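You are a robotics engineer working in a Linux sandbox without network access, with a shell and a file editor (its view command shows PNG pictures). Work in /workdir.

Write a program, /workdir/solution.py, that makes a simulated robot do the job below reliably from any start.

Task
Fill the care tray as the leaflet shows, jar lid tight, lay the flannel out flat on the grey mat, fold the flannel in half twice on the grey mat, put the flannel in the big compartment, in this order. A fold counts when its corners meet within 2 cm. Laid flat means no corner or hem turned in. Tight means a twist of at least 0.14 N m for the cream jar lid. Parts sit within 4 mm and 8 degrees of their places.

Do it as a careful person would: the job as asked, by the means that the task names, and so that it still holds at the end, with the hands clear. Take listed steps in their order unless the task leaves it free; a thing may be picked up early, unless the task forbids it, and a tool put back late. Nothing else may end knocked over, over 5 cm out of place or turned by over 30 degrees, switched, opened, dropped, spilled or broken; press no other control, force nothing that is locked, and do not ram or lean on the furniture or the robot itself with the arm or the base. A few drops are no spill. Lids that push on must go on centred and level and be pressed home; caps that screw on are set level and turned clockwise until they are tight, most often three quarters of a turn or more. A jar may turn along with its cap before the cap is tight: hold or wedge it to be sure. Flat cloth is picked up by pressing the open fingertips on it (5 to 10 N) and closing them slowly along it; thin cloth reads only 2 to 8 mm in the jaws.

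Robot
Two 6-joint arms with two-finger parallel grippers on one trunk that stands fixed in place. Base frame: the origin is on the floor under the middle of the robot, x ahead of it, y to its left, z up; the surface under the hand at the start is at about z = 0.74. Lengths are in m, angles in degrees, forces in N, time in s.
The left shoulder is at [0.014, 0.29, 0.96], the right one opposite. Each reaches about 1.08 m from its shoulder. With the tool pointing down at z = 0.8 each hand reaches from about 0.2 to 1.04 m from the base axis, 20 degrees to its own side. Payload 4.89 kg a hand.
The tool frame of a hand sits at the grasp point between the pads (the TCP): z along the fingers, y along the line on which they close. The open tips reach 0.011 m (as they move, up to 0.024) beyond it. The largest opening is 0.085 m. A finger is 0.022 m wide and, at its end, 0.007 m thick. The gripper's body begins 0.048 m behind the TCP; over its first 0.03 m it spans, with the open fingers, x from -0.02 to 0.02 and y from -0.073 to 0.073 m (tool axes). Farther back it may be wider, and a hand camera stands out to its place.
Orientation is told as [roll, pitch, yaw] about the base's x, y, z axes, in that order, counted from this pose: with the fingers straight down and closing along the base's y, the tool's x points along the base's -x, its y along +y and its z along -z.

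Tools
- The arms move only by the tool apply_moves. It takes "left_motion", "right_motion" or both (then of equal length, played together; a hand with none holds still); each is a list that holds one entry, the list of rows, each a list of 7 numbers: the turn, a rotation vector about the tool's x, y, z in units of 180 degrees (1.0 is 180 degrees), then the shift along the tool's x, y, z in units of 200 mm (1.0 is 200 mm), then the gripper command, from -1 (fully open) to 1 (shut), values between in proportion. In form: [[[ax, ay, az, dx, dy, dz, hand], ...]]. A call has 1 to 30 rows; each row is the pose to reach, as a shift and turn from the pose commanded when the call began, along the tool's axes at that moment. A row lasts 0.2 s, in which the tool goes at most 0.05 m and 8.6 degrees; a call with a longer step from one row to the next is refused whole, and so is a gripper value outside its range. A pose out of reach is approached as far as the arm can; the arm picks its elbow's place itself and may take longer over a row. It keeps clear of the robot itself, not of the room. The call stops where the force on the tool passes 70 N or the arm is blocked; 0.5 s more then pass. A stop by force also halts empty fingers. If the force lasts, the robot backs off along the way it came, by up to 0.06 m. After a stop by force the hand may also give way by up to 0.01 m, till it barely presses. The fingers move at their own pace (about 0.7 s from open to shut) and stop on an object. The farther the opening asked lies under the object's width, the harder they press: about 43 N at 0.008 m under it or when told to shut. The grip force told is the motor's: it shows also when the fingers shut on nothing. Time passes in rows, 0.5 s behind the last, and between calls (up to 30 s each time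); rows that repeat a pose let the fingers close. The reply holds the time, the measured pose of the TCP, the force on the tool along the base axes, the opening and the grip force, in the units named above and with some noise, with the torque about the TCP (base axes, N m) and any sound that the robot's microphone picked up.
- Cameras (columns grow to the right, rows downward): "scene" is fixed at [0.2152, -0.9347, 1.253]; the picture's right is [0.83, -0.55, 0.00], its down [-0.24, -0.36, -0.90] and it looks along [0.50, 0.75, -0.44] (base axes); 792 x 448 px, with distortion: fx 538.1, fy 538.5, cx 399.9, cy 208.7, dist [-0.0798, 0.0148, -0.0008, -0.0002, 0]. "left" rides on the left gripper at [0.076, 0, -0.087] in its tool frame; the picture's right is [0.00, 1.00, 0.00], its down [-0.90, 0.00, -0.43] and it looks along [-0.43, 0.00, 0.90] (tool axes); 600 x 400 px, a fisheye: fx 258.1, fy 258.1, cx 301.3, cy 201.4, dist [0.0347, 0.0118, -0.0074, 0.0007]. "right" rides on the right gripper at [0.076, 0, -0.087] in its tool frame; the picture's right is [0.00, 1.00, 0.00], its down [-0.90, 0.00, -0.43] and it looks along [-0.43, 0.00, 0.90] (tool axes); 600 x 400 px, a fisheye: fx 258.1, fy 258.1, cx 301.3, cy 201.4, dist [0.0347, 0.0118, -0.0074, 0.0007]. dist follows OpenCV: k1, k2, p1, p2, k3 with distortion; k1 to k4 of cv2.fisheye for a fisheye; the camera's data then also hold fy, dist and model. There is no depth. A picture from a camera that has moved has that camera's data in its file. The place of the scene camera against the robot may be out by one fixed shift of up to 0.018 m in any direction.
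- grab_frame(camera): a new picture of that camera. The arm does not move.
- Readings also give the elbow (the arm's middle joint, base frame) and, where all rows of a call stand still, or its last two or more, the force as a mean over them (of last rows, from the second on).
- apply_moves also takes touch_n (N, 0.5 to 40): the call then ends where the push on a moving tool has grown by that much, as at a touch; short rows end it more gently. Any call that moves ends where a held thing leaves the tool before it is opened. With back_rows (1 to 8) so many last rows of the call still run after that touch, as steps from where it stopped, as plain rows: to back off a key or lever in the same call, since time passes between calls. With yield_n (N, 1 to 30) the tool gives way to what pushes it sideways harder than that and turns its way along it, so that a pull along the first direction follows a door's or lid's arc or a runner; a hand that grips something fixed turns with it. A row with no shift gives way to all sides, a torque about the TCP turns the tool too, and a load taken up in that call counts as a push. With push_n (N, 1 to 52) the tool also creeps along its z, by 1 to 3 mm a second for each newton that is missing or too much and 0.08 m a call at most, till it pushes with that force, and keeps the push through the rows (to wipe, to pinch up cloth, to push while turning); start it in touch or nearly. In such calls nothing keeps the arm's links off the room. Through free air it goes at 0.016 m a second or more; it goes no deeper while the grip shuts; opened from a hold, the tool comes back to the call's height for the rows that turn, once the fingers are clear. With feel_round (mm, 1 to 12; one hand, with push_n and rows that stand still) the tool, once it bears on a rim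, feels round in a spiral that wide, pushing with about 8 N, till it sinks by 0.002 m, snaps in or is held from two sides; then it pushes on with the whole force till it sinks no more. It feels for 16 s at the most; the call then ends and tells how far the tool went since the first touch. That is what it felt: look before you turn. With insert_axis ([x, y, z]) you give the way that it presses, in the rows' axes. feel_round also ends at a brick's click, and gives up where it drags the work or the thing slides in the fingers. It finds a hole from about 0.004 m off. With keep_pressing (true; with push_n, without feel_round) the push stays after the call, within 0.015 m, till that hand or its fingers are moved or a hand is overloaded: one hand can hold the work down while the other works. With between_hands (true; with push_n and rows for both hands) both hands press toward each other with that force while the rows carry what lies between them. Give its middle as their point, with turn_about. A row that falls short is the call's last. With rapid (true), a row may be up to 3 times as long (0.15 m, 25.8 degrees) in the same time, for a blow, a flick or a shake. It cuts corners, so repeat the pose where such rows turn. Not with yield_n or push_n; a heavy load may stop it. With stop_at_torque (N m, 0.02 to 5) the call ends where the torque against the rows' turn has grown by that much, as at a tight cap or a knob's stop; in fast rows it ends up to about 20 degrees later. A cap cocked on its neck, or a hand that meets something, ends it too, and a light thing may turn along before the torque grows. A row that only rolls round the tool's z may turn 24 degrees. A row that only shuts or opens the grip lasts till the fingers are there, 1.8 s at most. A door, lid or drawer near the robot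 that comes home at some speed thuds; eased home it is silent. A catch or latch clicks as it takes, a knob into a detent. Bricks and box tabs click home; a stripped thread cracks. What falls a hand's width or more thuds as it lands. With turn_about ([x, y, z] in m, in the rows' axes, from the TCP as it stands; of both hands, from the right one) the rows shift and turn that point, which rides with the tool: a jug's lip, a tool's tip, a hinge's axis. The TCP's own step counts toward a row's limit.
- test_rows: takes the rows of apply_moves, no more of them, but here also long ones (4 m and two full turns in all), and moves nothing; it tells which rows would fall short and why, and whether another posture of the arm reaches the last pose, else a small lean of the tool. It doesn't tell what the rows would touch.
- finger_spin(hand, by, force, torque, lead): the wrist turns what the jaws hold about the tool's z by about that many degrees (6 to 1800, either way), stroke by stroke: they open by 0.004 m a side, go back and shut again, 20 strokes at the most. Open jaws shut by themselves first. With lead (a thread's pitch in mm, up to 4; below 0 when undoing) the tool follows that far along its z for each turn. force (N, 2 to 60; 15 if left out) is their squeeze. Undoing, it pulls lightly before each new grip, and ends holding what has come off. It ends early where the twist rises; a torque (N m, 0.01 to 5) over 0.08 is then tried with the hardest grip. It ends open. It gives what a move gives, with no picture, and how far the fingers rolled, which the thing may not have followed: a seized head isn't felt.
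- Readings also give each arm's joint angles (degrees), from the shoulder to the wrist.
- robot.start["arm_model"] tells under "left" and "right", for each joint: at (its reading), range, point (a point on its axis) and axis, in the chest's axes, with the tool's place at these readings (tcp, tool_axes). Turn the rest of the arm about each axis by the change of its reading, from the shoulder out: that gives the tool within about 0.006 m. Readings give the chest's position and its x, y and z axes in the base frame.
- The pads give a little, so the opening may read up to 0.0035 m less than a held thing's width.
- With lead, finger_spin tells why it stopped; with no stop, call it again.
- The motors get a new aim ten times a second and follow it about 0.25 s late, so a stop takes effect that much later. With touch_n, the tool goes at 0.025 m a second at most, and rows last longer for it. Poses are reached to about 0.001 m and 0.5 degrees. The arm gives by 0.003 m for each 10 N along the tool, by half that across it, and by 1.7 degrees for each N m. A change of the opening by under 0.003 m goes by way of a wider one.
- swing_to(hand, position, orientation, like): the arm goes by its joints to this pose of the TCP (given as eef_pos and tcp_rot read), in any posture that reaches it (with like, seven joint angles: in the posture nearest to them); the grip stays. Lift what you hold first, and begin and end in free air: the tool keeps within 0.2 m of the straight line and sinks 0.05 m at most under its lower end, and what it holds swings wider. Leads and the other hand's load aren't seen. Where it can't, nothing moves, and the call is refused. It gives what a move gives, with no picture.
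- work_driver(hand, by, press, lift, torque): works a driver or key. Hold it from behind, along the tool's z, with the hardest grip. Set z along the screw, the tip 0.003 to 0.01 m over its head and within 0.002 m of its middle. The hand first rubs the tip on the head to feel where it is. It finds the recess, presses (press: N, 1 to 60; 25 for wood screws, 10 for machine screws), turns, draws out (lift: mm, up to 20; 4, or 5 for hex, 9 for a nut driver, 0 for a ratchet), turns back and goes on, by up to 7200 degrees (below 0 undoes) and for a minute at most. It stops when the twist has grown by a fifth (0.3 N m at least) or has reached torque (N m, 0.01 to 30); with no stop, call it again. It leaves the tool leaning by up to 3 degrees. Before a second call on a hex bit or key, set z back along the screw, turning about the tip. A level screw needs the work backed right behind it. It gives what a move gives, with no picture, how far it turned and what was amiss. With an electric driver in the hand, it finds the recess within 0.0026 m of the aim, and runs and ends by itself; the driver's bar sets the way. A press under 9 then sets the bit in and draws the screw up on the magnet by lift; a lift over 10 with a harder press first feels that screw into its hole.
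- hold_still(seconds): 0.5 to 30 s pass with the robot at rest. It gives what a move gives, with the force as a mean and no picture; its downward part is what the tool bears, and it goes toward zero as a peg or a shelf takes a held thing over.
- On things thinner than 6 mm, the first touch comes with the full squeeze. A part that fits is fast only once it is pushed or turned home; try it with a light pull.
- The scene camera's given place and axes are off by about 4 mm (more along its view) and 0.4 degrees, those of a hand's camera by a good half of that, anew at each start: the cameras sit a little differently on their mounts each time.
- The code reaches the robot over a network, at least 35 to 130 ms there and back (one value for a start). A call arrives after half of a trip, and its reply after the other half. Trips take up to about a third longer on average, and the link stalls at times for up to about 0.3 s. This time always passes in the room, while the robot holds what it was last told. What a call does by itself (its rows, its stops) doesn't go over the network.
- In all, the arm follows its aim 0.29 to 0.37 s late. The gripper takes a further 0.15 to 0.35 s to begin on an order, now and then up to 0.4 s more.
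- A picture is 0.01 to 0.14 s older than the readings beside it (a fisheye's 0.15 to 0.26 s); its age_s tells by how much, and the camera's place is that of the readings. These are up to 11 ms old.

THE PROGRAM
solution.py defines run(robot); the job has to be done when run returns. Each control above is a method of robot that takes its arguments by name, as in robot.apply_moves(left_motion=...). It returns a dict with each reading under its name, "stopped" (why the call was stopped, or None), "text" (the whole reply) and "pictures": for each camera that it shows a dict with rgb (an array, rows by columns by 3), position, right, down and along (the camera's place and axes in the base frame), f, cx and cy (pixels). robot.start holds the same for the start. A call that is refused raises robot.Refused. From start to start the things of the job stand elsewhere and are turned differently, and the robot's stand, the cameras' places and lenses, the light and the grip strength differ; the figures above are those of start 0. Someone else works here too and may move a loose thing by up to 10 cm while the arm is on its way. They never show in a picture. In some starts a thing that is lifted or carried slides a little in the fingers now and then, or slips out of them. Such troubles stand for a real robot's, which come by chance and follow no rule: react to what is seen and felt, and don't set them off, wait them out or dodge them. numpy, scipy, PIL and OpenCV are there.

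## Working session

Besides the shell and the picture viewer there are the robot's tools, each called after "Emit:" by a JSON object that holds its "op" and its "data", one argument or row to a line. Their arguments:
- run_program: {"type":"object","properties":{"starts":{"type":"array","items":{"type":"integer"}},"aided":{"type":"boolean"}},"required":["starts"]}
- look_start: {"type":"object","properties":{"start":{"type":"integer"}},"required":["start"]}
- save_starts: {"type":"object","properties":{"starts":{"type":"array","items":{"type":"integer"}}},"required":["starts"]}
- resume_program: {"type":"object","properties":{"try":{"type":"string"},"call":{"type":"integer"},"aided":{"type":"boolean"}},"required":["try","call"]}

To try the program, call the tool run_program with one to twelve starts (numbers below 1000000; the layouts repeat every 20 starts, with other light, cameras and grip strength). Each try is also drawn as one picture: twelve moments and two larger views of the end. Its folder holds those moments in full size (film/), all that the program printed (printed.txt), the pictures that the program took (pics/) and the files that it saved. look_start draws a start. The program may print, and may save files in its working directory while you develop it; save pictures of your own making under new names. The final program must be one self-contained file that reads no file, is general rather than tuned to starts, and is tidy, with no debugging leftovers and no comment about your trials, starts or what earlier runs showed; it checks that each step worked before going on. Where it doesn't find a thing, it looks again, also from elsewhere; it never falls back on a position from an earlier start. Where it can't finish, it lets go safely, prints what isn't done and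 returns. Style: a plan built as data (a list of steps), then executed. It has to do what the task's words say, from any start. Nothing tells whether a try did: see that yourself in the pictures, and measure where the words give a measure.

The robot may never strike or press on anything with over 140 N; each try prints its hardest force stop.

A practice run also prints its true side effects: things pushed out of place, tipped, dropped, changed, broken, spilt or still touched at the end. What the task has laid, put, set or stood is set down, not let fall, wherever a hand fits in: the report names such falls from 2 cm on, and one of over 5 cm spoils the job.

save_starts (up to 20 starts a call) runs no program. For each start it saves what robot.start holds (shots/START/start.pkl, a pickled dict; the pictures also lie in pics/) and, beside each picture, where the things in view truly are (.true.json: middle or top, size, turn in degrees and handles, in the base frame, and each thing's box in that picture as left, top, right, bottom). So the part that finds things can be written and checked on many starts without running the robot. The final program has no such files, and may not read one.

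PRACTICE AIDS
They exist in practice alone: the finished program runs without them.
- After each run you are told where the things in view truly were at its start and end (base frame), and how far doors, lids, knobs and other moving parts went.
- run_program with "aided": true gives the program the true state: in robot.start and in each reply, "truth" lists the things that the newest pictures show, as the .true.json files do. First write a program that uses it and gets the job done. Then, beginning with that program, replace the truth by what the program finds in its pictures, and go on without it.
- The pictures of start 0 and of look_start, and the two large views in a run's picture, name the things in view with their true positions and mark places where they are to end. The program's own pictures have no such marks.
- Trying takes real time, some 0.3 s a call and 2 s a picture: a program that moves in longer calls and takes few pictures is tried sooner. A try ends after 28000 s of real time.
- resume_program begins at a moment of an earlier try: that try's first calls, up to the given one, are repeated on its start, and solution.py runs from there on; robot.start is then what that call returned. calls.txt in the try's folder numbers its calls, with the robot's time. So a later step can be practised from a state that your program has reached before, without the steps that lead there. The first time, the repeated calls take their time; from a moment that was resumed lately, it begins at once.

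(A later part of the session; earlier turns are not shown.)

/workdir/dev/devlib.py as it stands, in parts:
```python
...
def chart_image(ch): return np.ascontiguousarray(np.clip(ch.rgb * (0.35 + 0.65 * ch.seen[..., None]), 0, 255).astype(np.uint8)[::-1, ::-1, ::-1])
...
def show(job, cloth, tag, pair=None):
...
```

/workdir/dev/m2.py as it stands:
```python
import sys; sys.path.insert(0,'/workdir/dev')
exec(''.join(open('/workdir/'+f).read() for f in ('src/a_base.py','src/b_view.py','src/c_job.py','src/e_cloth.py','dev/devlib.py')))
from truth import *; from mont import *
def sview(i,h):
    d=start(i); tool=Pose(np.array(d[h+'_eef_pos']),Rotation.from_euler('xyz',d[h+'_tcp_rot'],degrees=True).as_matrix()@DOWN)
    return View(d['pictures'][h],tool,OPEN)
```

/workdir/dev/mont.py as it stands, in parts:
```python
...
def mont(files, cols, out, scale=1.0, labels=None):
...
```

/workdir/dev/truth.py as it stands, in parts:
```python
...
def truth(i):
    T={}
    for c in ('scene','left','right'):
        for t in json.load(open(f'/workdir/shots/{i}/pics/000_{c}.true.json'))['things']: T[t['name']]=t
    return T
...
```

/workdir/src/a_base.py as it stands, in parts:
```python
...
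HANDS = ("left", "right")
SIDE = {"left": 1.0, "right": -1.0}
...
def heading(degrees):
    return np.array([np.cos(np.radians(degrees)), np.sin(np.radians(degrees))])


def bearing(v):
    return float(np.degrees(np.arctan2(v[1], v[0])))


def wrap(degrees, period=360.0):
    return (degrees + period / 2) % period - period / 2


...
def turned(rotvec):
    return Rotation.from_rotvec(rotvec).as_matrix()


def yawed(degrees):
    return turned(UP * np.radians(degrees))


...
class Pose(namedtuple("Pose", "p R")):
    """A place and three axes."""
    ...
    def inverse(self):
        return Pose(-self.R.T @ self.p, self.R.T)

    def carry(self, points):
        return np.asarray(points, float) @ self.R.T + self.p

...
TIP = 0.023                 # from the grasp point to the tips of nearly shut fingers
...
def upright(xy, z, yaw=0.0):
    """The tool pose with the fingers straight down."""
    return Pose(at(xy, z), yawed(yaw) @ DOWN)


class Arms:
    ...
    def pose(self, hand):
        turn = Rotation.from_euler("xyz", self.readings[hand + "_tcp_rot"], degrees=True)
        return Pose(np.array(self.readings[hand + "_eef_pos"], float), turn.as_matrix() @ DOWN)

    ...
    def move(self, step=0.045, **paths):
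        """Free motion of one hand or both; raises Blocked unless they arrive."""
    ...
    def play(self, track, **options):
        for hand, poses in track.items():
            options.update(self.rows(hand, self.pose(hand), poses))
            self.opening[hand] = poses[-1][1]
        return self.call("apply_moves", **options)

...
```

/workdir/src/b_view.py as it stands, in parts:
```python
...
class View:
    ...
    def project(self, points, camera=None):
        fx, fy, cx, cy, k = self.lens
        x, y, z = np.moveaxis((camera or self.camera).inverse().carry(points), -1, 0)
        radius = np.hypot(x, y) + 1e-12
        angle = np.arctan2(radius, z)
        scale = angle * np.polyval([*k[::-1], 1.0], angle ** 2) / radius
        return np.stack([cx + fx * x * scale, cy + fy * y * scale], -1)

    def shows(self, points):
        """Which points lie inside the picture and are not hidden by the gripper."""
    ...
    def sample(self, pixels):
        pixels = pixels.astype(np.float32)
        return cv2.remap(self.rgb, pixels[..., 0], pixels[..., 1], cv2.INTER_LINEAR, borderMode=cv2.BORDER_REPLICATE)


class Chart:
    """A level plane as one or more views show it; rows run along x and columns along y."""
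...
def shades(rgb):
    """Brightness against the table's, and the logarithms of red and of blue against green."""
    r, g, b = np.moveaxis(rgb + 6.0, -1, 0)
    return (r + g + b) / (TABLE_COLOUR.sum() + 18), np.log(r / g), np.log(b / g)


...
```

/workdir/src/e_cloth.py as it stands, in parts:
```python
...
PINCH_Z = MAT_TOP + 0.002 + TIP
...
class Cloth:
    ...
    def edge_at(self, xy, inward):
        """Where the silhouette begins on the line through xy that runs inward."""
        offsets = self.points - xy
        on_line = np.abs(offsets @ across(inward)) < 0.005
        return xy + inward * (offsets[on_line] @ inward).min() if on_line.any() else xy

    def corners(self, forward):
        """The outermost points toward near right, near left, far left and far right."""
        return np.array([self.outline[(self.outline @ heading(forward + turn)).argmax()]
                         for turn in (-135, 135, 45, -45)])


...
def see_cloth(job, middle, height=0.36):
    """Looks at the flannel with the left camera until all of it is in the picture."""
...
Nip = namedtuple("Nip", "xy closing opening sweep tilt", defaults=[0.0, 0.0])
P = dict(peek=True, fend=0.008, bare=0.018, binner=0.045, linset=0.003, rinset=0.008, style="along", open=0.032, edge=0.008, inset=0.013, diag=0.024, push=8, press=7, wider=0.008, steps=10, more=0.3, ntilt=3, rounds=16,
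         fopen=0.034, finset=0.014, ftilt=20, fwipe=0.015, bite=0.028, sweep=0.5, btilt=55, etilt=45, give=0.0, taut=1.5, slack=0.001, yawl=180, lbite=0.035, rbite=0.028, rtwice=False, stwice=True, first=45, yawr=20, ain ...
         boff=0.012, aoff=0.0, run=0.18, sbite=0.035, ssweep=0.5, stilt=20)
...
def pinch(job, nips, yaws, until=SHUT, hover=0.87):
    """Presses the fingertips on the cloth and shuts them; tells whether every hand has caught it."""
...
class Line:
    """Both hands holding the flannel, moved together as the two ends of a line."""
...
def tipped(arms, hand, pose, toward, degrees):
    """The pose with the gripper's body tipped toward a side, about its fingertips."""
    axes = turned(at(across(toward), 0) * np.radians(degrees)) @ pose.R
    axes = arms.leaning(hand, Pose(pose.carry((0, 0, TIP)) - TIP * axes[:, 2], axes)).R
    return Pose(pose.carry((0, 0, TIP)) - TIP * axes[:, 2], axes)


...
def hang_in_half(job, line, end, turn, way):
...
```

```bash
cd /workdir && cat > dev/exp.py <<'E'
def nip_at(xy, closing, near, outward, tilt):
    yaw = near + wrap(bearing(closing) - 90 - near, 180)
    return lambda hand, z: tipped(arms, hand, upright(xy, z + 0.011 * np.sin(np.radians(tilt)), yaw), outward, tilt)

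def pinch2(poses, opening, push=8):
    arms.move(**{h: [opening, f(h, 0.87)] for h, f in poses.items()})
    arms.move(0.03, **{h: [f(h, PINCH_Z + 0.015)] for h, f in poses.items()})
    arms.move(0.005, **{h: [f(h, PINCH_Z + 0.001)] for h, f in poses.items()})
    count = int(opening / 0.0033) + 1
    arms.play({h: [(arms.pose(h), o) for o in [opening] * 3 + [*np.linspace(opening, 0, count), 0]] for h in poses}, push_n=push)

class Bar:
    def __init__(s):
        s.poses = {h: arms.pose(h) for h in HANDS}
        l, r = (s.poses[h].carry((0, 0, TIP)) for h in HANDS)
        s.frame = Pose((l + r) / 2, yawed(bearing(l - r) - 90)); s.middle = s.frame.xy; s.turn = s.frame.yaw
    def at(s, xy, z, turn, tilt=0):
        f = Pose(at(xy, z - TIP), yawed(turn) @ turned(np.array([0, np.radians(tilt), 0])))
        return {h: f @ s.frame.inverse() @ s.poses[h] for h in HANDS}

def fold1(e):
    mat = job.mat
    cloth = see_cloth(job, job.cloth.middle, 0.33)
    box, size = cloth.box(mat.yaw)
    near_right, near_left, far_left, far_right = cloth.corners(box.yaw)
    nips = {}
    for hand, far, near in (("left", far_left, near_left), ("right", far_right, near_right)):
        inward = -SIDE[hand] * box.R[:2, 1]
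        nips[hand] = Nip(cloth.edge_at((far + near) / 2 - e / 2 * box.R[:2, 0], inward) + P["finset"] * inward, box.R[:2, 0], P["fopen"])
    line = Line(job, nips)
    assert pinch(job, nips, line.yaws)
    way = heading(-70); end = mat.xy + (-0.01, 0) + 0.055 * way
    P["fend"] = 0.005; P["peek"] = False
    hang_in_half(job, line, end, -70, way)
    cloth = see_cloth(job, end - 0.06 * way, 0.3); show(job, cloth, "fold1")

def fold2(tilt, low, rtilt=15, rinset=0.012, opening=0.034, aoff=0.0):
    cloth, mat = job.cloth, job.mat
    box, size = cloth.box(20)
    along, left = box.R[:2, 0], box.R[:2, 1]
    middle = box.xy + aoff * along
    edge = cloth.edge_at(middle, -left)
    pinch2({"left": nip_at(edge - (low + 0.011 * np.cos(np.radians(tilt))) * left, along, -70, left, tilt),
            "right": nip_at(cloth.edge_at(middle, left) + rinset * left, along, 110, -left, rtilt)}, opening)
    line = Bar(); way = -heading(line.turn); P["fend"] = 0.012; P["peek"] = True
    end = mat.xy + 0.07 * way
    hang_in_half(job, line, end, line.turn, way)
    cloth = see_cloth(job, end - 0.06 * way, 0.28); show(job, cloth, "fold2")

job.cloth = see_cloth(job, job.mat.xy, 0.33); fold1(0.010); print(robot.n); fold2(25, 0.002); print(robot.n, STORY)
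E
rm -f view/e.png
```

```text
(no output)
```

Emit:
{"op": "resume_program", "data": {
  "try": "020_start20",
  "call": 84,
  "aided": true
}}

```text
start 20: the program ran to its end; ended at 287 s after 31 calls; force stops 0; side effects: none; picture: runs/026_start20/film.png
truly, at the start (base frame, m): care tray middle [0.859, -0.38, 0.756], turned -175.0 degrees; black polish tin middle [0.532, -0.501, 0.751], turned 137.0 degrees; brown polish tin middle [0.39, -0.377, 0.751], turned -32.0 degrees; suede block middle [0.604, -0.297, 0.753], turned -93.0 degrees; horsehair brush middle [0.678, -0.524, 0.756], turned -179.0 degrees; shoe cream jar middle [0.683, -0.407, 0.762], turned 66.0 degrees; cream jar lid middle [0.658, -0.208, 0.747], turned -106.0 degrees; flannel middle [0.67, 0.299, 0.759], its own corners [[0.569, 0.283, 0.743], [0.67, 0.268, 0.741], [0.777, 0.274, 0.741], [0.64, 0.371, 0.741]], 24% lying open; grey mat top [0.628, 0.045, 0.742], turned -90.0 degrees; big compartment top [0.852, -0.308, 0.746], turned -175.0 degrees; leaflet middle [0.892, 0.071, 0.873], turned -89.0 degrees; heel trim middle [0.601, -0.653, 0.756], turned -90.0 degrees; heel lift middle [0.685, -0.653, 0.752], turned -90.0 degrees; heel block middle [0.517, -0.653, 0.754], turned -90.0 degrees
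truly, at the end (base frame, m): care tray middle [0.859, -0.38, 0.756], turned -175.0 degrees; black polish tin middle [0.532, -0.501, 0.751], turned 137.0 degrees; brown polish tin middle [0.39, -0.377, 0.751], turned -32.0 degrees; suede block middle [0.604, -0.297, 0.753], turned -93.0 degrees; horsehair brush middle [0.678, -0.524, 0.756], turned -179.0 degrees; shoe cream jar middle [0.683, -0.407, 0.762], turned 66.0 degrees; cream jar lid middle [0.658, -0.208, 0.747], turned -106.0 degrees; flannel middle [0.616, 0.042, 0.747], its own corners [[0.645, 0.119, 0.743], [0.652, 0.123, 0.749], [0.639, 0.134, 0.751], [0.653, 0.117, 0.753]], 27% lying open; grey mat top [0.628, 0.045, 0.742], turned -90.0 degrees; big compartment top [0.852, -0.308, 0.746], turned -175.0 degrees; leaflet middle [0.892, 0.071, 0.873], turned -89.0 degrees; heel block middle [0.517, -0.653, 0.754], turned -90.0 degrees; heel trim middle [0.601, -0.653, 0.756], turned -90.0 degrees; steel shank middle [0.568, -0.731, 0.772], turned -90.0 degrees; heel lift middle [0.685, -0.653, 0.752], turned -90.0 degrees; parts board middle [0.643, -0.735, 0.765], turned -90.0 degrees
19
31 ['[[-128,-4,1],[-133,3,-4],[127,12,-1],[134,-11,2]]', 'fold1 s0.55 o0.52 gap 9 24', '[[-4,-3,-6],[4,-2,0],[-3,13,2],[2,-8,4]]', 'fold2 s0.29 o0.27 gap 22']
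```

View /workdir/view/e.png

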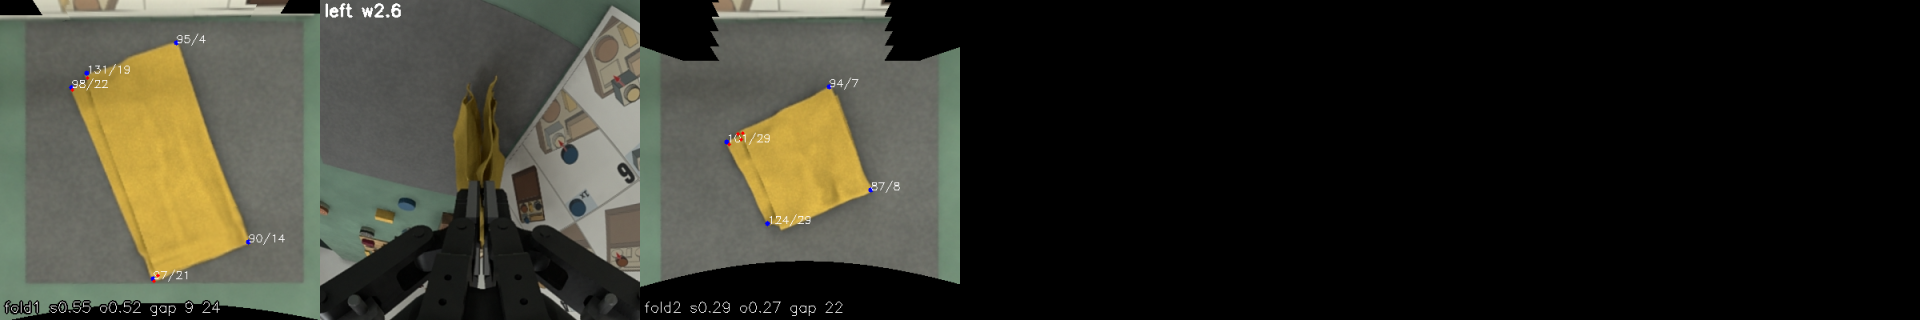

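```bash
cd /workdir; cut -c1-250 runs/026_start20/log.txt; cat runs/026_start20/calls.txt | tail -15
```

```text
#1 apply t=211  l [0.6614, 0.0458, 0.9835] [0.1, 0.5, 0.2] F[-0.1, 0.3, -0.8] w0.0853
#2 pic left FL [[0.478, -0.091, 0.743], [0.736, -0.085, 0.746], [0.736, 0.178, 0.743], [0.472, 0.173, 0.745]] open 0.99 top 0.756
#3 apply t=213  l [0.6308, 0.0492, 1.0534] [-0.2, -0.1, -0.3] F[-0.2, 0.4, -0.6] w0.0853
#4 pic left FL [[0.478, -0.091, 0.743], [0.736, -0.085, 0.746], [0.736, 0.178, 0.743], [0.472, 0.173, 0.745]] open 0.99 top 0.756
#5 apply t=214  l [0.64, 0.0472, 0.9816] [-0.1, 0.0, 0.2] F[-0.3, 0.4, -0.1] w0.0853
#6 pic left FL [[0.478, -0.091, 0.743], [0.736, -0.085, 0.746], [0.736, 0.178, 0.743], [0.472, 0.173, 0.745]] open 0.99 top 0.756
#7 apply t=219  l [0.6014, 0.1667, 0.8708] [0.2, 0.2, -88.8] F[0.6, -0.4, -0.5] w0.0340 r [0.6051, -0.0688, 0.8701] [0.2, -0.1, 91.0] F[0.1, 0.4, -0.4] w0.0337
#8 apply t=220  l [0.6, 0.1653, 0.7823] [0.1, 0.2, -88.8] F[0.6, -0.1, -0.2] w0.0340 r [0.6052, -0.0701, 0.7831] [-0.1, 0.1, 91.3] F[-0.3, 0.6, -0.2] w0.0337
#9 apply t=222  l [0.5994, 0.1644, 0.7679] [-0.1, -0.3, -88.8] F[0.8, 0.6, 0.6] w0.0340 r [0.6051, -0.0701, 0.7675] [-0.1, 0.0, 91.3] F[-0.1, -0.1, 0.6] w0.0337
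#10 apply t=230 {'push_n': 8} l [0.5997, 0.1642, 0.7675] [0.4, -0.3, -88.8] F[0.8, -0.3, 7.9] w0.0024 r [0.6049, -0.0698, 0.7676] [-0.2, 0.2, 91.2] F[-1.7, -0.6, 8.7] w0.0030
#11 apply t=236  l [0.6869, 0.2035, 0.9074] [-0.5, -0.6, -159.9] F[-0.4, -1.2, -0.2] w0.0024 r [0.4647, 0.1213, 0.9093] [0.1, 0.2, 20.4] F[1.7, 0.5, 0.3] w0.0027
#12 apply t=240  l [0.7514, 0.0273, 0.7715] [-19.6, 0.1, -160.2] F[-0.2, -1.5, 0.0] w0.0024 r [0.5296, -0.0524, 0.7706] [20.2, -0.3, 20.0] F[0.2, 0.2, -1.0] w0.0027
#13 apply t=242  l [0.7564, 0.0131, 0.7719] [-19.6, 0.1, -160.2] F[0.0, -0.3, 0.9] w0.0304 r [0.5341, -0.0662, 0.7707] [20.2, -0.3, 20.0] F[-0.8, 2.1, 2.3] w0.0295
#14 apply t=244  l [0.7564, 0.0127, 0.8803] [-0.1, 0.0, -160.0] F[-0.1, -0.3, -0.3] w0.0304 r [0.5341, -0.0663, 0.8796] [0.2, -0.2, 20.0] F[0.0, 0.2, 0.0] w0.0295
#15 apply t=247  r [0.4812, -0.4329, 1.0219] [0.0, 0.1, 0.2] F[-0.1, -0.7, 0.1] w0.0295
#16 apply t=253  l [0.6539, 0.0508, 0.9523] [0.1, -0.2, 0.2] F[0.5, -0.8, -0.3] w0.0852
#17 pic left FL [[0.474, 0.055, 0.748], [0.467, 0.06, 0.743], [0.706, 0.162, 0.746], [0.721, 0.143, 0.749]] open 0.52 top 0.759
#18 apply t=255  l [0.644, 0.0514, 1.0532] [-0.2, 0.3, 0.2] F[-0.6, 0.6, 0.1] w0.0852
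#19 pic left FL [[0.474, 0.055, 0.748], [0.467, 0.06, 0.743], [0.706, 0.162, 0.746], [0.721, 0.143, 0.749]] open 0.52 top 0.759
LOC fold1 [[-128, -4, 1], [-133, 3, -4], [127, 12, -1], [134, -11, 2]] [269.0, 137.0]
SHOW 19 fold1 s0.55 o0.52 gap 9 24 FL [[0.474, 0.055, 0.748], [0.467, 0.06, 0.743], [0.706, 0.162, 0.746], [0.721, 0.143, 0.749]] open 0.52 top 0.759
#20 apply t=260  l [0.5922, 0.1149, 0.8722] [0.4, -24.9, -69.1] F[0.7, 0.3, -0.7] w0.0341 r [0.6395, -0.0059, 0.8725] [0.0, -15.0, 111.2] F[-0.4, -0.2, -0.1] w0.0335
#21 apply t=261  l [0.5915, 0.1152, 0.7845] [-0.1, -25.2, -68.9] F[1.0, 0.0, -0.1] w0.0341 r [0.6396, -0.0061, 0.7846] [-0.1, -15.1, 111.1] F[-0.7, -1.1, -0.1] w0.0335
#22 apply t=262  l [0.5918, 0.1126, 0.7713] [-0.4, -24.8, -68.8] F[-0.9, 0.2, 0.4] w0.0341 r [0.6383, -0.0064, 0.7695] [-0.2, -15.0, 111.1] F[0.2, 0.9, 0.1] w0.0335
#23 apply t=267 {'push_n': 8} l [0.5922, 0.1109, 0.7699] [-0.6, -25.0, -68.4] F[0.1, 0.3, 1.1] w0.0037 r [0.6375, -0.0056, 0.7691] [0.1, -14.8, 111.1] F[0.3, 0.7, 1.0] w0.0043 stopped in row 13 (left hand): the held thing left the tool; the commanded
#24 apply t=271  l [0.7074, 0.1461, 0.9107] [-0.6, -25.0, -68.5] F[-0.3, -0.1, 0.7] w0.0026 r [0.753, 0.0298, 0.91] [0.1, -14.8, 111.1] F[-0.1, 1.0, 0.3] w0.0029
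#25 pic left FL [[0.695, 0.134, 0.772], [0.695, 0.14, 0.763], [0.715, 0.162, 0.773], [0.721, 0.143, 0.768]] open 0.1 top 0.899
#26 apply t=275  l [0.5334, 0.0776, 0.7767] [21.4, -23.4, -77.5] F[1.5, 0.4, 1.9] w0.0020 r [0.5793, -0.039, 0.7753] [-20.4, -14.1, 116.3] F[-0.2, 0.6, 1.7] w0.0029
#27 apply t=277  l [0.5197, 0.0725, 0.7765] [21.4, -23.4, -77.5] F[0.4, -1.2, -0.2] w0.0300 r [0.565, -0.0441, 0.7752] [-20.4, -14.1, 116.2] F[0.1, 0.0, 0.8] w0.0295
#28 apply t=279  l [0.52, 0.0726, 0.8806] [0.1, -0.1, -68.8] F[0.2, 0.1, -0.1] w0.0300 r [0.5651, -0.0441, 0.8808] [-0.2, -0.1, 111.0] F[0.0, -0.5, 0.5] w0.0295
#29 apply t=283  r [0.4797, -0.4338, 1.021] [-0.2, -0.2, 0.1] F[-0.3, -0.2, 0.5] w0.0295
#30 apply t=287  l [0.6581, 0.0432, 0.9318] [0.1, 0.2, 0.1] F[0.0, 0.0, -0.4] w0.0852
#31 pic left FL [[0.645, 0.119, 0.743], [0.652, 0.123, 0.749], [0.639, 0.134, 0.751], [0.653, 0.117, 0.753]] open 0.27 top 0.762
LOC fold2 [[-4, -3, -6], [4, -2, 0], [-3, 13, 2], [2, -8, 4]] [136.0, 142.0]
SHOW 31 fold2 s0.29 o0.27 gap 22 FL [[0.645, 0.119, 0.743], [0.652, 0.123, 0.749], [0.639, 0.134, 0.751], [0.653, 0.117, 0.753]] open 0.27 top 0.762
101 253.0 s grab_frame
102 254.8 s apply_moves
103 254.8 s grab_frame
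104 259.6 s apply_moves
105 261.0 s apply_moves
106 262.4 s apply_moves
107 267.1 s apply_moves
108 270.9 s apply_moves
109 271.0 s grab_frame
110 275.2 s apply_moves
111 277.1 s apply_moves
112 278.9 s apply_moves
113 283.0 s apply_moves
114 286.6 s apply_moves
115 286.6 s grab_frame
```

```bash
cd /workdir && cat dev/truth.py dev/mont.py; ls pics | head; ls shots/1 shots/1/pics; python3 - <<'E'
import json
t=json.load(open('/workdir/shots/1/pics/000_right.true.json'))
for x in (t if isinstance(t,list) else t.get('things',t)): print(x)
E
ls runs/001* runs/002* runs/003* 2>/dev/null | head -60
```

```text
import json,pickle
def truth(i):
    T={}
    for c in ('scene','left','right'):
        for t in json.load(open(f'/workdir/shots/{i}/pics/000_{c}.true.json'))['things']: T[t['name']]=t
    return T
def start(i): return pickle.load(open(f'/workdir/shots/{i}/start.pkl','rb'))
import cv2, numpy as np, sys
def mont(files, cols, out, scale=1.0, labels=None):
    ims=[cv2.imread(f) if isinstance(f,str) else f for f in files]
    ims=[cv2.resize(i,None,fx=scale,fy=scale,interpolation=cv2.INTER_AREA if scale<1 else cv2.INTER_CUBIC) for i in ims]
    h=max(i.shape[0] for i in ims); w=max(i.shape[1] for i in ims)
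    rows=(len(ims)+cols-1)//cols
    M=np.zeros((rows*h,cols*w,3),np.uint8)
    for k,i in enumerate(ims):
        r,c=divmod(k,cols); M[r*h:r*h+i.shape[0],c*w:c*w+i.shape[1]]=i
        if labels: cv2.putText(M,str(labels[k]),(c*w+5,r*h+20),0,0.6,(0,0,255),2)
    cv2.imwrite(out,M)
shots/1:
pics
start.pkl

shots/1/pics:
000_left.json
000_left.png
000_left.true.json
000_right.json
000_right.png
000_right.true.json
000_scene.json
000_scene.png
000_scene.true.json
{'name': 'care tray', 'centre': [0.606, -0.196, 0.756], 'size': [0.192, 0.336, 0.032], 'yaw': -88.0, 'tilt': 0, 'foot_top_z': [0.74, 0.772], 'box': [319, 15, 463, 225]}
{'name': 'black polish tin', 'centre': [0.585, -0.341, 0.751], 'size': [0.054, 0.054, 0.023], 'yaw': -90.0, 'tilt': 0, 'foot_top_z': [0.74, 0.763], 'box': [275, 96, 310, 130]}
{'name': 'brown polish tin', 'centre': [0.746, -0.432, 0.751], 'size': [0.054, 0.054, 0.023], 'yaw': 10.0, 'tilt': 0, 'foot_top_z': [0.74, 0.763], 'box': [227, 189, 257, 220]}
{'name': 'suede block', 'centre': [0.607, -0.442, 0.753], 'size': [0.021, 0.05, 0.026], 'yaw': -165.0, 'tilt': 0, 'foot_top_z': [0.74, 0.766], 'box': [212, 116, 248, 139]}
{'name': 'horsehair brush', 'centre': [0.704, -0.35, 0.756], 'size': [0.1, 0.034, 0.032], 'yaw': -16.0, 'tilt': 0, 'foot_top_z': [0.74, 0.772], 'box': [272, 153, 305, 213]}
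{'name': 'shoe cream jar', 'centre': [0.825, -0.324, 0.762], 'size': [0.044, 0.044, 0.044], 'yaw': 128.0, 'tilt': 0, 'foot_top_z': [0.74, 0.784], 'box': [287, 226, 317, 259]}
{'name': 'cream jar lid', 'centre': [0.521, -0.509, 0.747], 'size': [0.041, 0.041, 0.014], 'yaw': -135.0, 'tilt': 0, 'foot_top_z': [0.74, 0.754], 'box': [175, 64, 204, 93]}
{'name': 'flannel', 'centre': [0.676, 0.332, 0.758], 'corners': [[0.58, 0.313, 0.745], [0.76, 0.264, 0.744], [0.776, 0.34, 0.744], [0.692, 0.422, 0.747]], 'top_z': 0.791, 'own_corners': [[0.576, 0.344, 0.741], [0.675, 0.302, 0.741], [0.76, 0.264, 0.744], [0.683, 0.407, 0.741]], 'lies_open': 0.25, 'box': [534, 130, 582, 214]}
{'name': 'grey mat', 'top': [0.678, 0.095, 0.742], 'size': [0.35, 0.33], 'yaw': -90.0}
{'name': 'big compartment', 'top': [0.534, -0.199, 0.746], 'size': [0.18, 0.18], 'yaw': -88.0}
{'name': 'heel trim', 'centre': [0.651, -0.603, 0.756], 'size': [0.046, 0.05, 0.004], 'yaw': -90.0, 'tilt': 0, 'foot_top_z': [0.754, 0.758], 'box': [137, 143, 164, 171]}
{'name': 'heel block', 'centre': [0.567, -0.603, 0.754], 'size': [0.051, 0.055, 0.016], 'yaw': -90.0, 'tilt': 0, 'foot_top_z': [0.746, 0.762], 'box': [127, 93, 162, 129]}
{'name': 'leaflet', 'centre': [0.947, 0.12, 0.873], 'size': [0.42, 0.193, 0.265], 'yaw': -90.0, 'tilt': 0, 'foot_top_z': [0.74, 1.005], 'box': [392, 230, 594, 403]}
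{'name': 'heel lift', 'centre': [0.735, -0.603, 0.752], 'size': [0.045, 0.049, 0.012], 'yaw': -90.0, 'tilt': 0, 'foot_top_z': [0.746, 0.758], 'box': [148, 185, 172, 211]}
runs/002_start1:
pics

runs/003_start1:
calls.txt
film
film.png
p001_left.pkl
p002_left.pkl
p003_right.pkl
p004_right.pkl
p005_right.pkl
p006_right.pkl
p007_right.pkl
p008_right.pkl
pics
printed.txt
solution.py
```

```bash
cd /workdir && python3 - <<'E'
import sys; sys.path.insert(0,'dev')
from truth import *
import numpy as np
for i in range(20):
    T=truth(i)
    def f(n):
        t=T.get(n)
        if not t: return '-'
        c=t.get('centre') or t.get('top'); return '%.2f,%.2f/%d'%(c[0],c[1],t['yaw'])
    print(i,' | '.join(f(n) for n in ('grey mat','care tray','black polish tin','brown polish tin','suede block','horsehair brush','shoe cream jar','cream jar lid')))
E
```

```text
0 0.63,0.04/-90 | 0.86,-0.38/-175 | 0.53,-0.50/137 | 0.39,-0.38/-32 | 0.60,-0.30/-93 | 0.68,-0.52/-179 | 0.68,-0.41/66 | 0.66,-0.21/-106
1 0.68,0.10/-90 | 0.61,-0.20/-88 | 0.58,-0.34/-90 | 0.75,-0.43/10 | 0.61,-0.44/-165 | 0.70,-0.35/-16 | 0.82,-0.32/128 | 0.52,-0.51/-135
2 0.68,0.10/-90 | 0.62,-0.10/161 | 0.57,-0.38/146 | 0.84,-0.25/104 | 0.76,-0.36/151 | 0.44,-0.37/132 | 0.77,-0.46/-128 | 0.69,-0.52/81
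3 0.73,-0.01/-90 | 0.68,-0.30/-89 | 0.43,-0.41/48 | 0.59,-0.58/-95 | 0.70,-0.59/53 | 0.73,-0.51/-15 | 0.98,-0.35/102 | 0.84,-0.57/-156
4 0.73,0.14/-90 | 0.74,-0.18/-90 | 0.41,-0.23/-91 | 0.91,-0.41/-96 | 0.82,-0.43/-97 | 0.48,-0.44/-147 | 0.66,-0.38/11 | 0.86,-0.34/-174
5 0.78,0.04/-90 | 0.67,-0.25/-99 | 0.96,-0.51/-45 | 0.74,-0.53/-77 | 0.89,-0.43/-27 | 0.76,-0.43/-171 | 0.96,-0.37/-9 | 0.63,-0.46/-158
6 0.63,-0.01/-90 | 0.65,-0.30/-90 | 0.65,-0.55/-160 | 0.49,-0.61/75 | 0.51,-0.50/22 | 0.62,-0.47/12 | 0.89,-0.40/19 | 0.36,-0.34/45
7 0.78,0.10/-90 | 0.73,-0.15/92 | 0.62,-0.34/-111 | 0.70,-0.47/133 | 0.86,-0.41/148 | 0.73,-0.33/-111 | 0.79,-0.47/-89 | 0.98,-0.24/120
8 0.63,0.14/-90 | 0.65,-0.15/-90 | 0.35,-0.26/175 | 0.48,-0.45/13 | 0.91,-0.28/-49 | 0.48,-0.36/-178 | 0.65,-0.33/5 | 0.62,-0.42/41
9 0.68,0.10/-90 | 0.58,-0.17/-104 | 0.58,-0.40/137 | 0.72,-0.37/-75 | 0.42,-0.37/164 | 0.82,-0.43/7 | 0.95,-0.26/-117 | 0.68,-0.50/138
10 0.73,0.04/-90 | 0.68,-0.25/-91 | 0.65,-0.46/-117 | 0.69,-0.56/166 | 0.90,-0.51/-180 | 0.39,-0.39/15 | 0.83,-0.40/-109 | 0.78,-0.49/-97
11 0.63,0.14/-90 | 0.65,-0.09/-167 | 0.63,-0.45/-22 | 0.38,-0.37/9 | 0.44,-0.20/53 | 0.72,-0.35/-29 | 0.92,-0.17/164 | 0.34,-0.20/88
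12 0.78,0.10/-90 | 0.80,-0.20/-90 | 0.77,-0.37/158 | 0.52,-0.30/127 | 0.99,-0.43/141 | 0.59,-0.52/-163 | 0.88,-0.42/-119 | 0.93,-0.50/-144
13 0.63,-0.01/-90 | 0.60,-0.19/-179 | 0.47,-0.42/-2 | 0.60,-0.57/-69 | 0.85,-0.48/122 | 0.34,-0.49/97 | 0.36,-0.27/12 | 0.85,-0.35/-7
14 0.73,0.14/-90 | 0.73,-0.16/-90 | 0.51,-0.27/-98 | 0.51,-0.37/-177 | 0.68,-0.38/38 | 0.78,-0.41/45 | 0.61,-0.40/75 | 0.88,-0.32/-125
15 0.68,0.14/-90 | 0.70,-0.17/-91 | 0.62,-0.42/-35 | 0.35,-0.31/-13 | 0.81,-0.44/-7 | 0.42,-0.20/56 | 0.69,-0.31/42 | 0.47,-0.30/64
16 0.63,0.20/-90 | 0.76,-0.14/84 | 0.34,-0.20/-124 | 0.44,-0.34/-111 | 0.74,-0.43/89 | 0.55,-0.40/-162 | 0.79,-0.30/-113 | 0.69,-0.33/-158
17 0.68,0.20/-90 | 0.70,0.01/175 | 0.61,-0.35/-10 | 0.81,-0.26/176 | 0.77,-0.33/70 | 0.59,-0.24/-5 | 0.89,-0.31/-48 | 0.51,-0.35/59
18 0.68,0.04/-90 | 0.70,-0.26/-90 | 0.44,-0.33/129 | 0.47,-0.48/80 | 0.90,-0.53/121 | 0.66,-0.44/169 | 0.93,-0.32/-36 | 0.76,-0.57/57
19 0.68,0.10/-90 | 0.65,-0.22/-84 | 0.69,-0.47/-169 | 0.42,-0.46/-69 | 0.53,-0.43/24 | 0.66,-0.37/-9 | 0.98,-0.40/26 | 0.91,-0.30/6
```

```bash
cd /workdir && python3 - <<'E'
import sys,pickle; sys.path.insert(0,'dev')
from mont import *
ims=[]
for k in range(3,9):
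    d=pickle.load(open(f'runs/003_start1/p{k:03d}_right.pkl','rb')); ims.append(np.ascontiguousarray(d['pic']['rgb'][...,::-1])); print(k,np.round(d['pic']['position'],3))
mont(ims,3,'view/a.png',1.1)
E
ls runs
```

```text
3 [ 0.689 -0.192  0.942]
4 [ 0.698 -0.2    0.945]
5 [ 0.696 -0.187  0.943]
6 [ 0.771 -0.324  0.918]
7 [ 0.464 -0.51   0.906]
8 [ 0.649 -0.348  0.912]
002_start1
003_start1
004_start1
005_start1
005_start16
005_start4
005_start6
006_start16
007_start4
008_start4
009_start0
009_start1
009_start10
009_start14
009_start15
009_start16
009_start18
009_start3
009_start4
009_start5
009_start6
009_start8
010_start0
010_start1
010_start10
010_start18
010_start3
010_start4
010_start5
010_start6
011_start6
012_start6
013_start1
014_start1
015_start1
016_start1
017_start20
017_start21
017_start23
017_start24
017_start25
017_start26
017_start28
017_start30
017_start32
017_start34
017_start35
017_start38
018_start20
019_start20
020_start20
021_start20
022_start20
023_start20
024_start20
025_start20
026_start20
```

View /workdir/view/a.png

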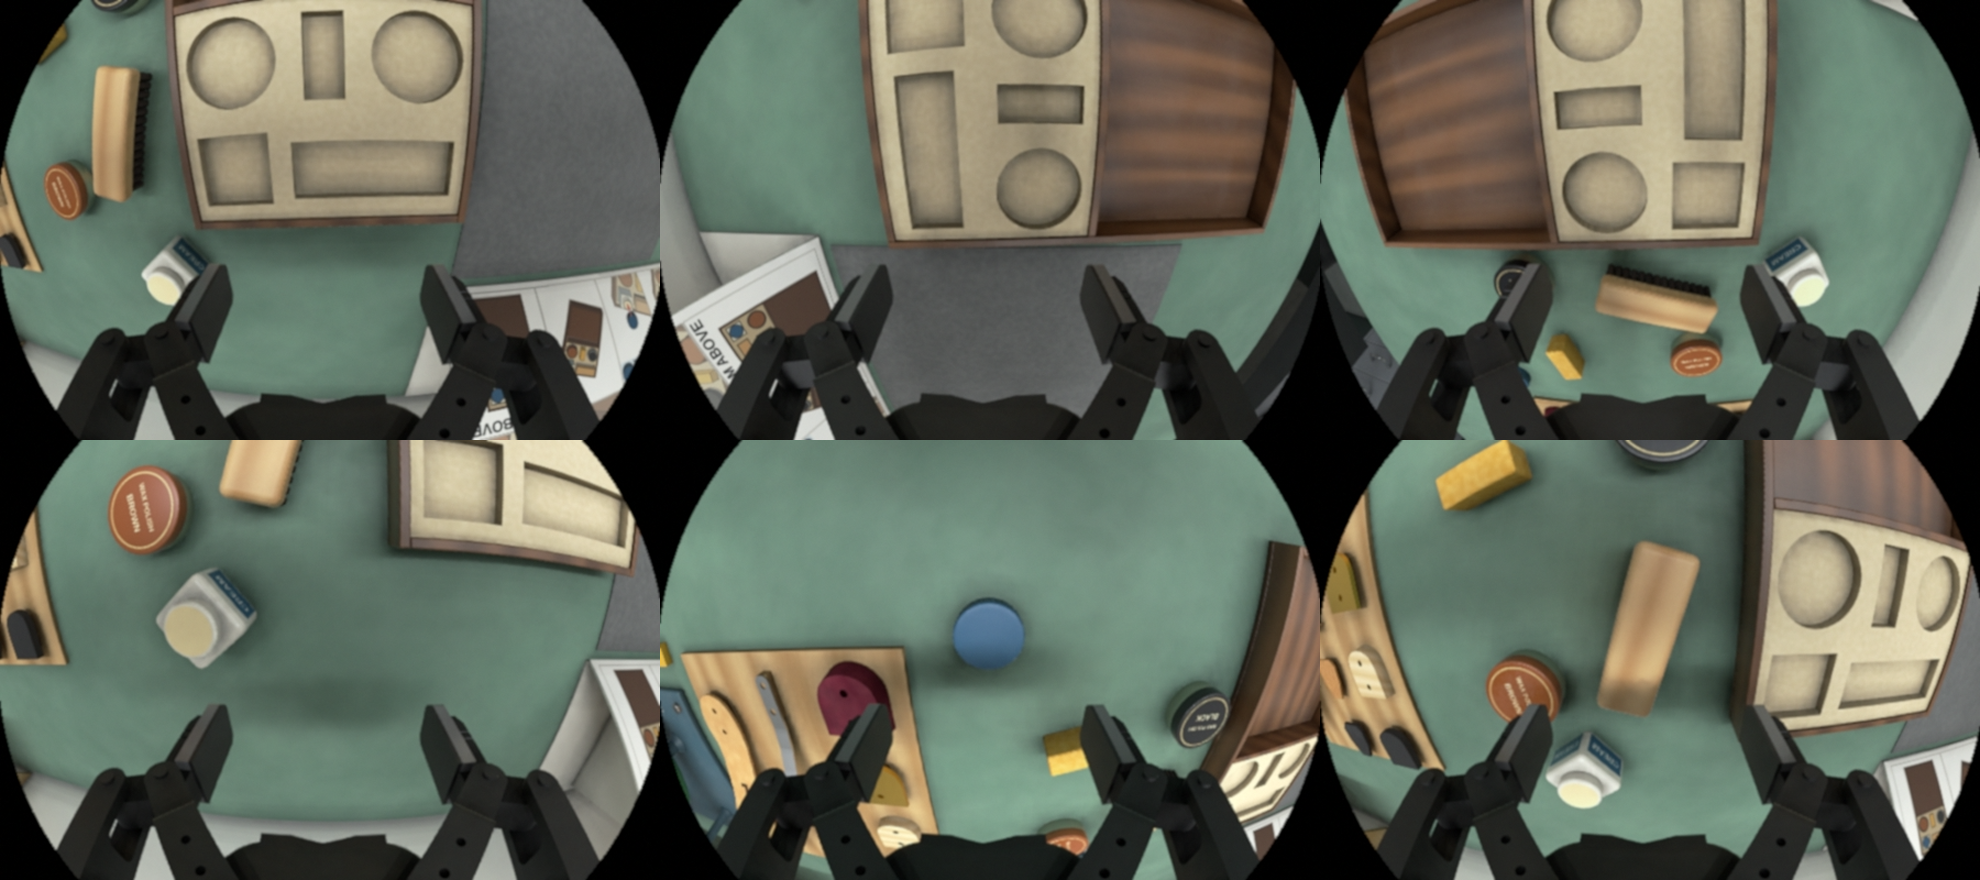

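```bash
cd /workdir && cat > /tmp/c.py <<'E'
exec(open('/workdir/dev/m2.py').read())
names=['black polish tin','brown polish tin','suede block','horsehair brush','shoe cream jar','cream jar lid','table','insert','wood']
S={n:[] for n in names}; tiles=[]
for i in range(20):
    T=truth(i); v=sview(i,'right'); row=[]
    for n in names:
        if n in T:
            t=T[n]; c=np.array(t['centre']); z=t['foot_top_z'][1]; yaw=t['yaw']; half=np.array(t['size'][:2])*0.33
        elif n=='table': c=np.array(T['black polish tin']['centre'])+[0.04,0.0,0]; z=0.74; yaw=0; half=np.array([0.005,0.005])
        else:
            t=T['care tray']; yaw=t['yaw']; c=np.array(t['centre'])+yawed(yaw)@[0,0.093 if n=='insert' else -0.072,0]; z=0.77 if n=='insert' else 0.746; half=np.array([0.07,0.055])
        g=np.stack(np.meshgrid(np.linspace(-1,1,9),np.linspace(-1,1,9)),-1)*half
        pts=np.concatenate([g,0*g[...,:1]],-1)@yawed(yaw).T+at(c,z)
        if v.shows(pts).all():
            S[n].append(np.median(np.stack(shades(v.sample(v.project(pts))),-1).reshape(-1,3),0))
        if n in T:
            ch=Chart([v],c[:2]-0.06,c[:2]+0.06,z,0.001); row.append(chart_image(ch)[:120,:120])
    tiles+=row
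for n in names:
    a=np.array(S[n]); print(n,len(a),*[np.round(np.percentile(a[:,k],[0,15,50,85,100]),2) for k in range(3)])
mont(tiles,18,'/workdir/view/a.png',0.85)
E
python3 /tmp/c.py; python3 - <<'E'
import pickle,cv2,numpy as np,glob
for f in sorted(glob.glob('/workdir/runs/003_start1/p00[12]*.pkl')):
    d=pickle.load(open(f,'rb')); print(f,d['pic']['position'])
ims=[np.ascontiguousarray(pickle.load(open(f,'rb'))['pic']['rgb'][::-1,::-1,::-1]) for f in sorted(glob.glob('/workdir/runs/003_start1/p00[12]*.pkl'))]
cv2.imwrite('/workdir/view/b.png',cv2.resize(np.hstack(ims),None,fx=1.5,fy=1.5,interpolation=cv2.INTER_CUBIC))
E
```

```text
black polish tin 15 [0.51 0.55 0.67 0.84 1.27] [-0.01 -0.    0.01  0.02  0.04] [-0.11 -0.1  -0.05 -0.03 -0.03]
brown polish tin 14 [0.85 0.89 1.   1.48 1.68] [0.09 0.16 0.41 0.45 0.49] [-0.49 -0.42 -0.35 -0.13 -0.08]
suede block 13 [1.29 1.32 1.37 1.42 1.49] [-0.04  0.02  0.11  0.19  0.2 ] [-0.74 -0.73 -0.67 -0.55 -0.5 ]
horsehair brush 12 [1.33 1.35 1.39 1.45 1.55] [0.01 0.07 0.16 0.17 0.18] [-0.38 -0.37 -0.33 -0.31 -0.29]
shoe cream jar 12 [1.63 1.67 1.74 1.8  1.87] [-0.04 -0.02 -0.01  0.01  0.05] [-0.24 -0.19 -0.11 -0.04 -0.03]
cream jar lid 9 [0.8  0.86 0.91 1.04 1.15] [-0.42 -0.41 -0.38 -0.22 -0.21] [0.12 0.15 0.19 0.23 0.24]
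table 16 [0.82 0.88 0.94 1.   1.02] [-0.22 -0.19 -0.19 -0.17 -0.11] [-0.17 -0.16 -0.16 -0.15 -0.13]
insert 9 [1.35 1.41 1.43 1.52 1.57] [-0.01  0.03  0.07  0.08  0.09] [-0.24 -0.23 -0.22 -0.19 -0.19]
wood 15 [0.66 0.7  0.81 0.87 0.95] [0.14 0.17 0.24 0.25 0.28] [-0.22 -0.22 -0.18 -0.14 -0.12]
/workdir/runs/003_start1/p001_left.pkl [0.7033 0.1942 1.0808]
/workdir/runs/003_start1/p002_left.pkl [0.7022 0.0166 1.0793]
```

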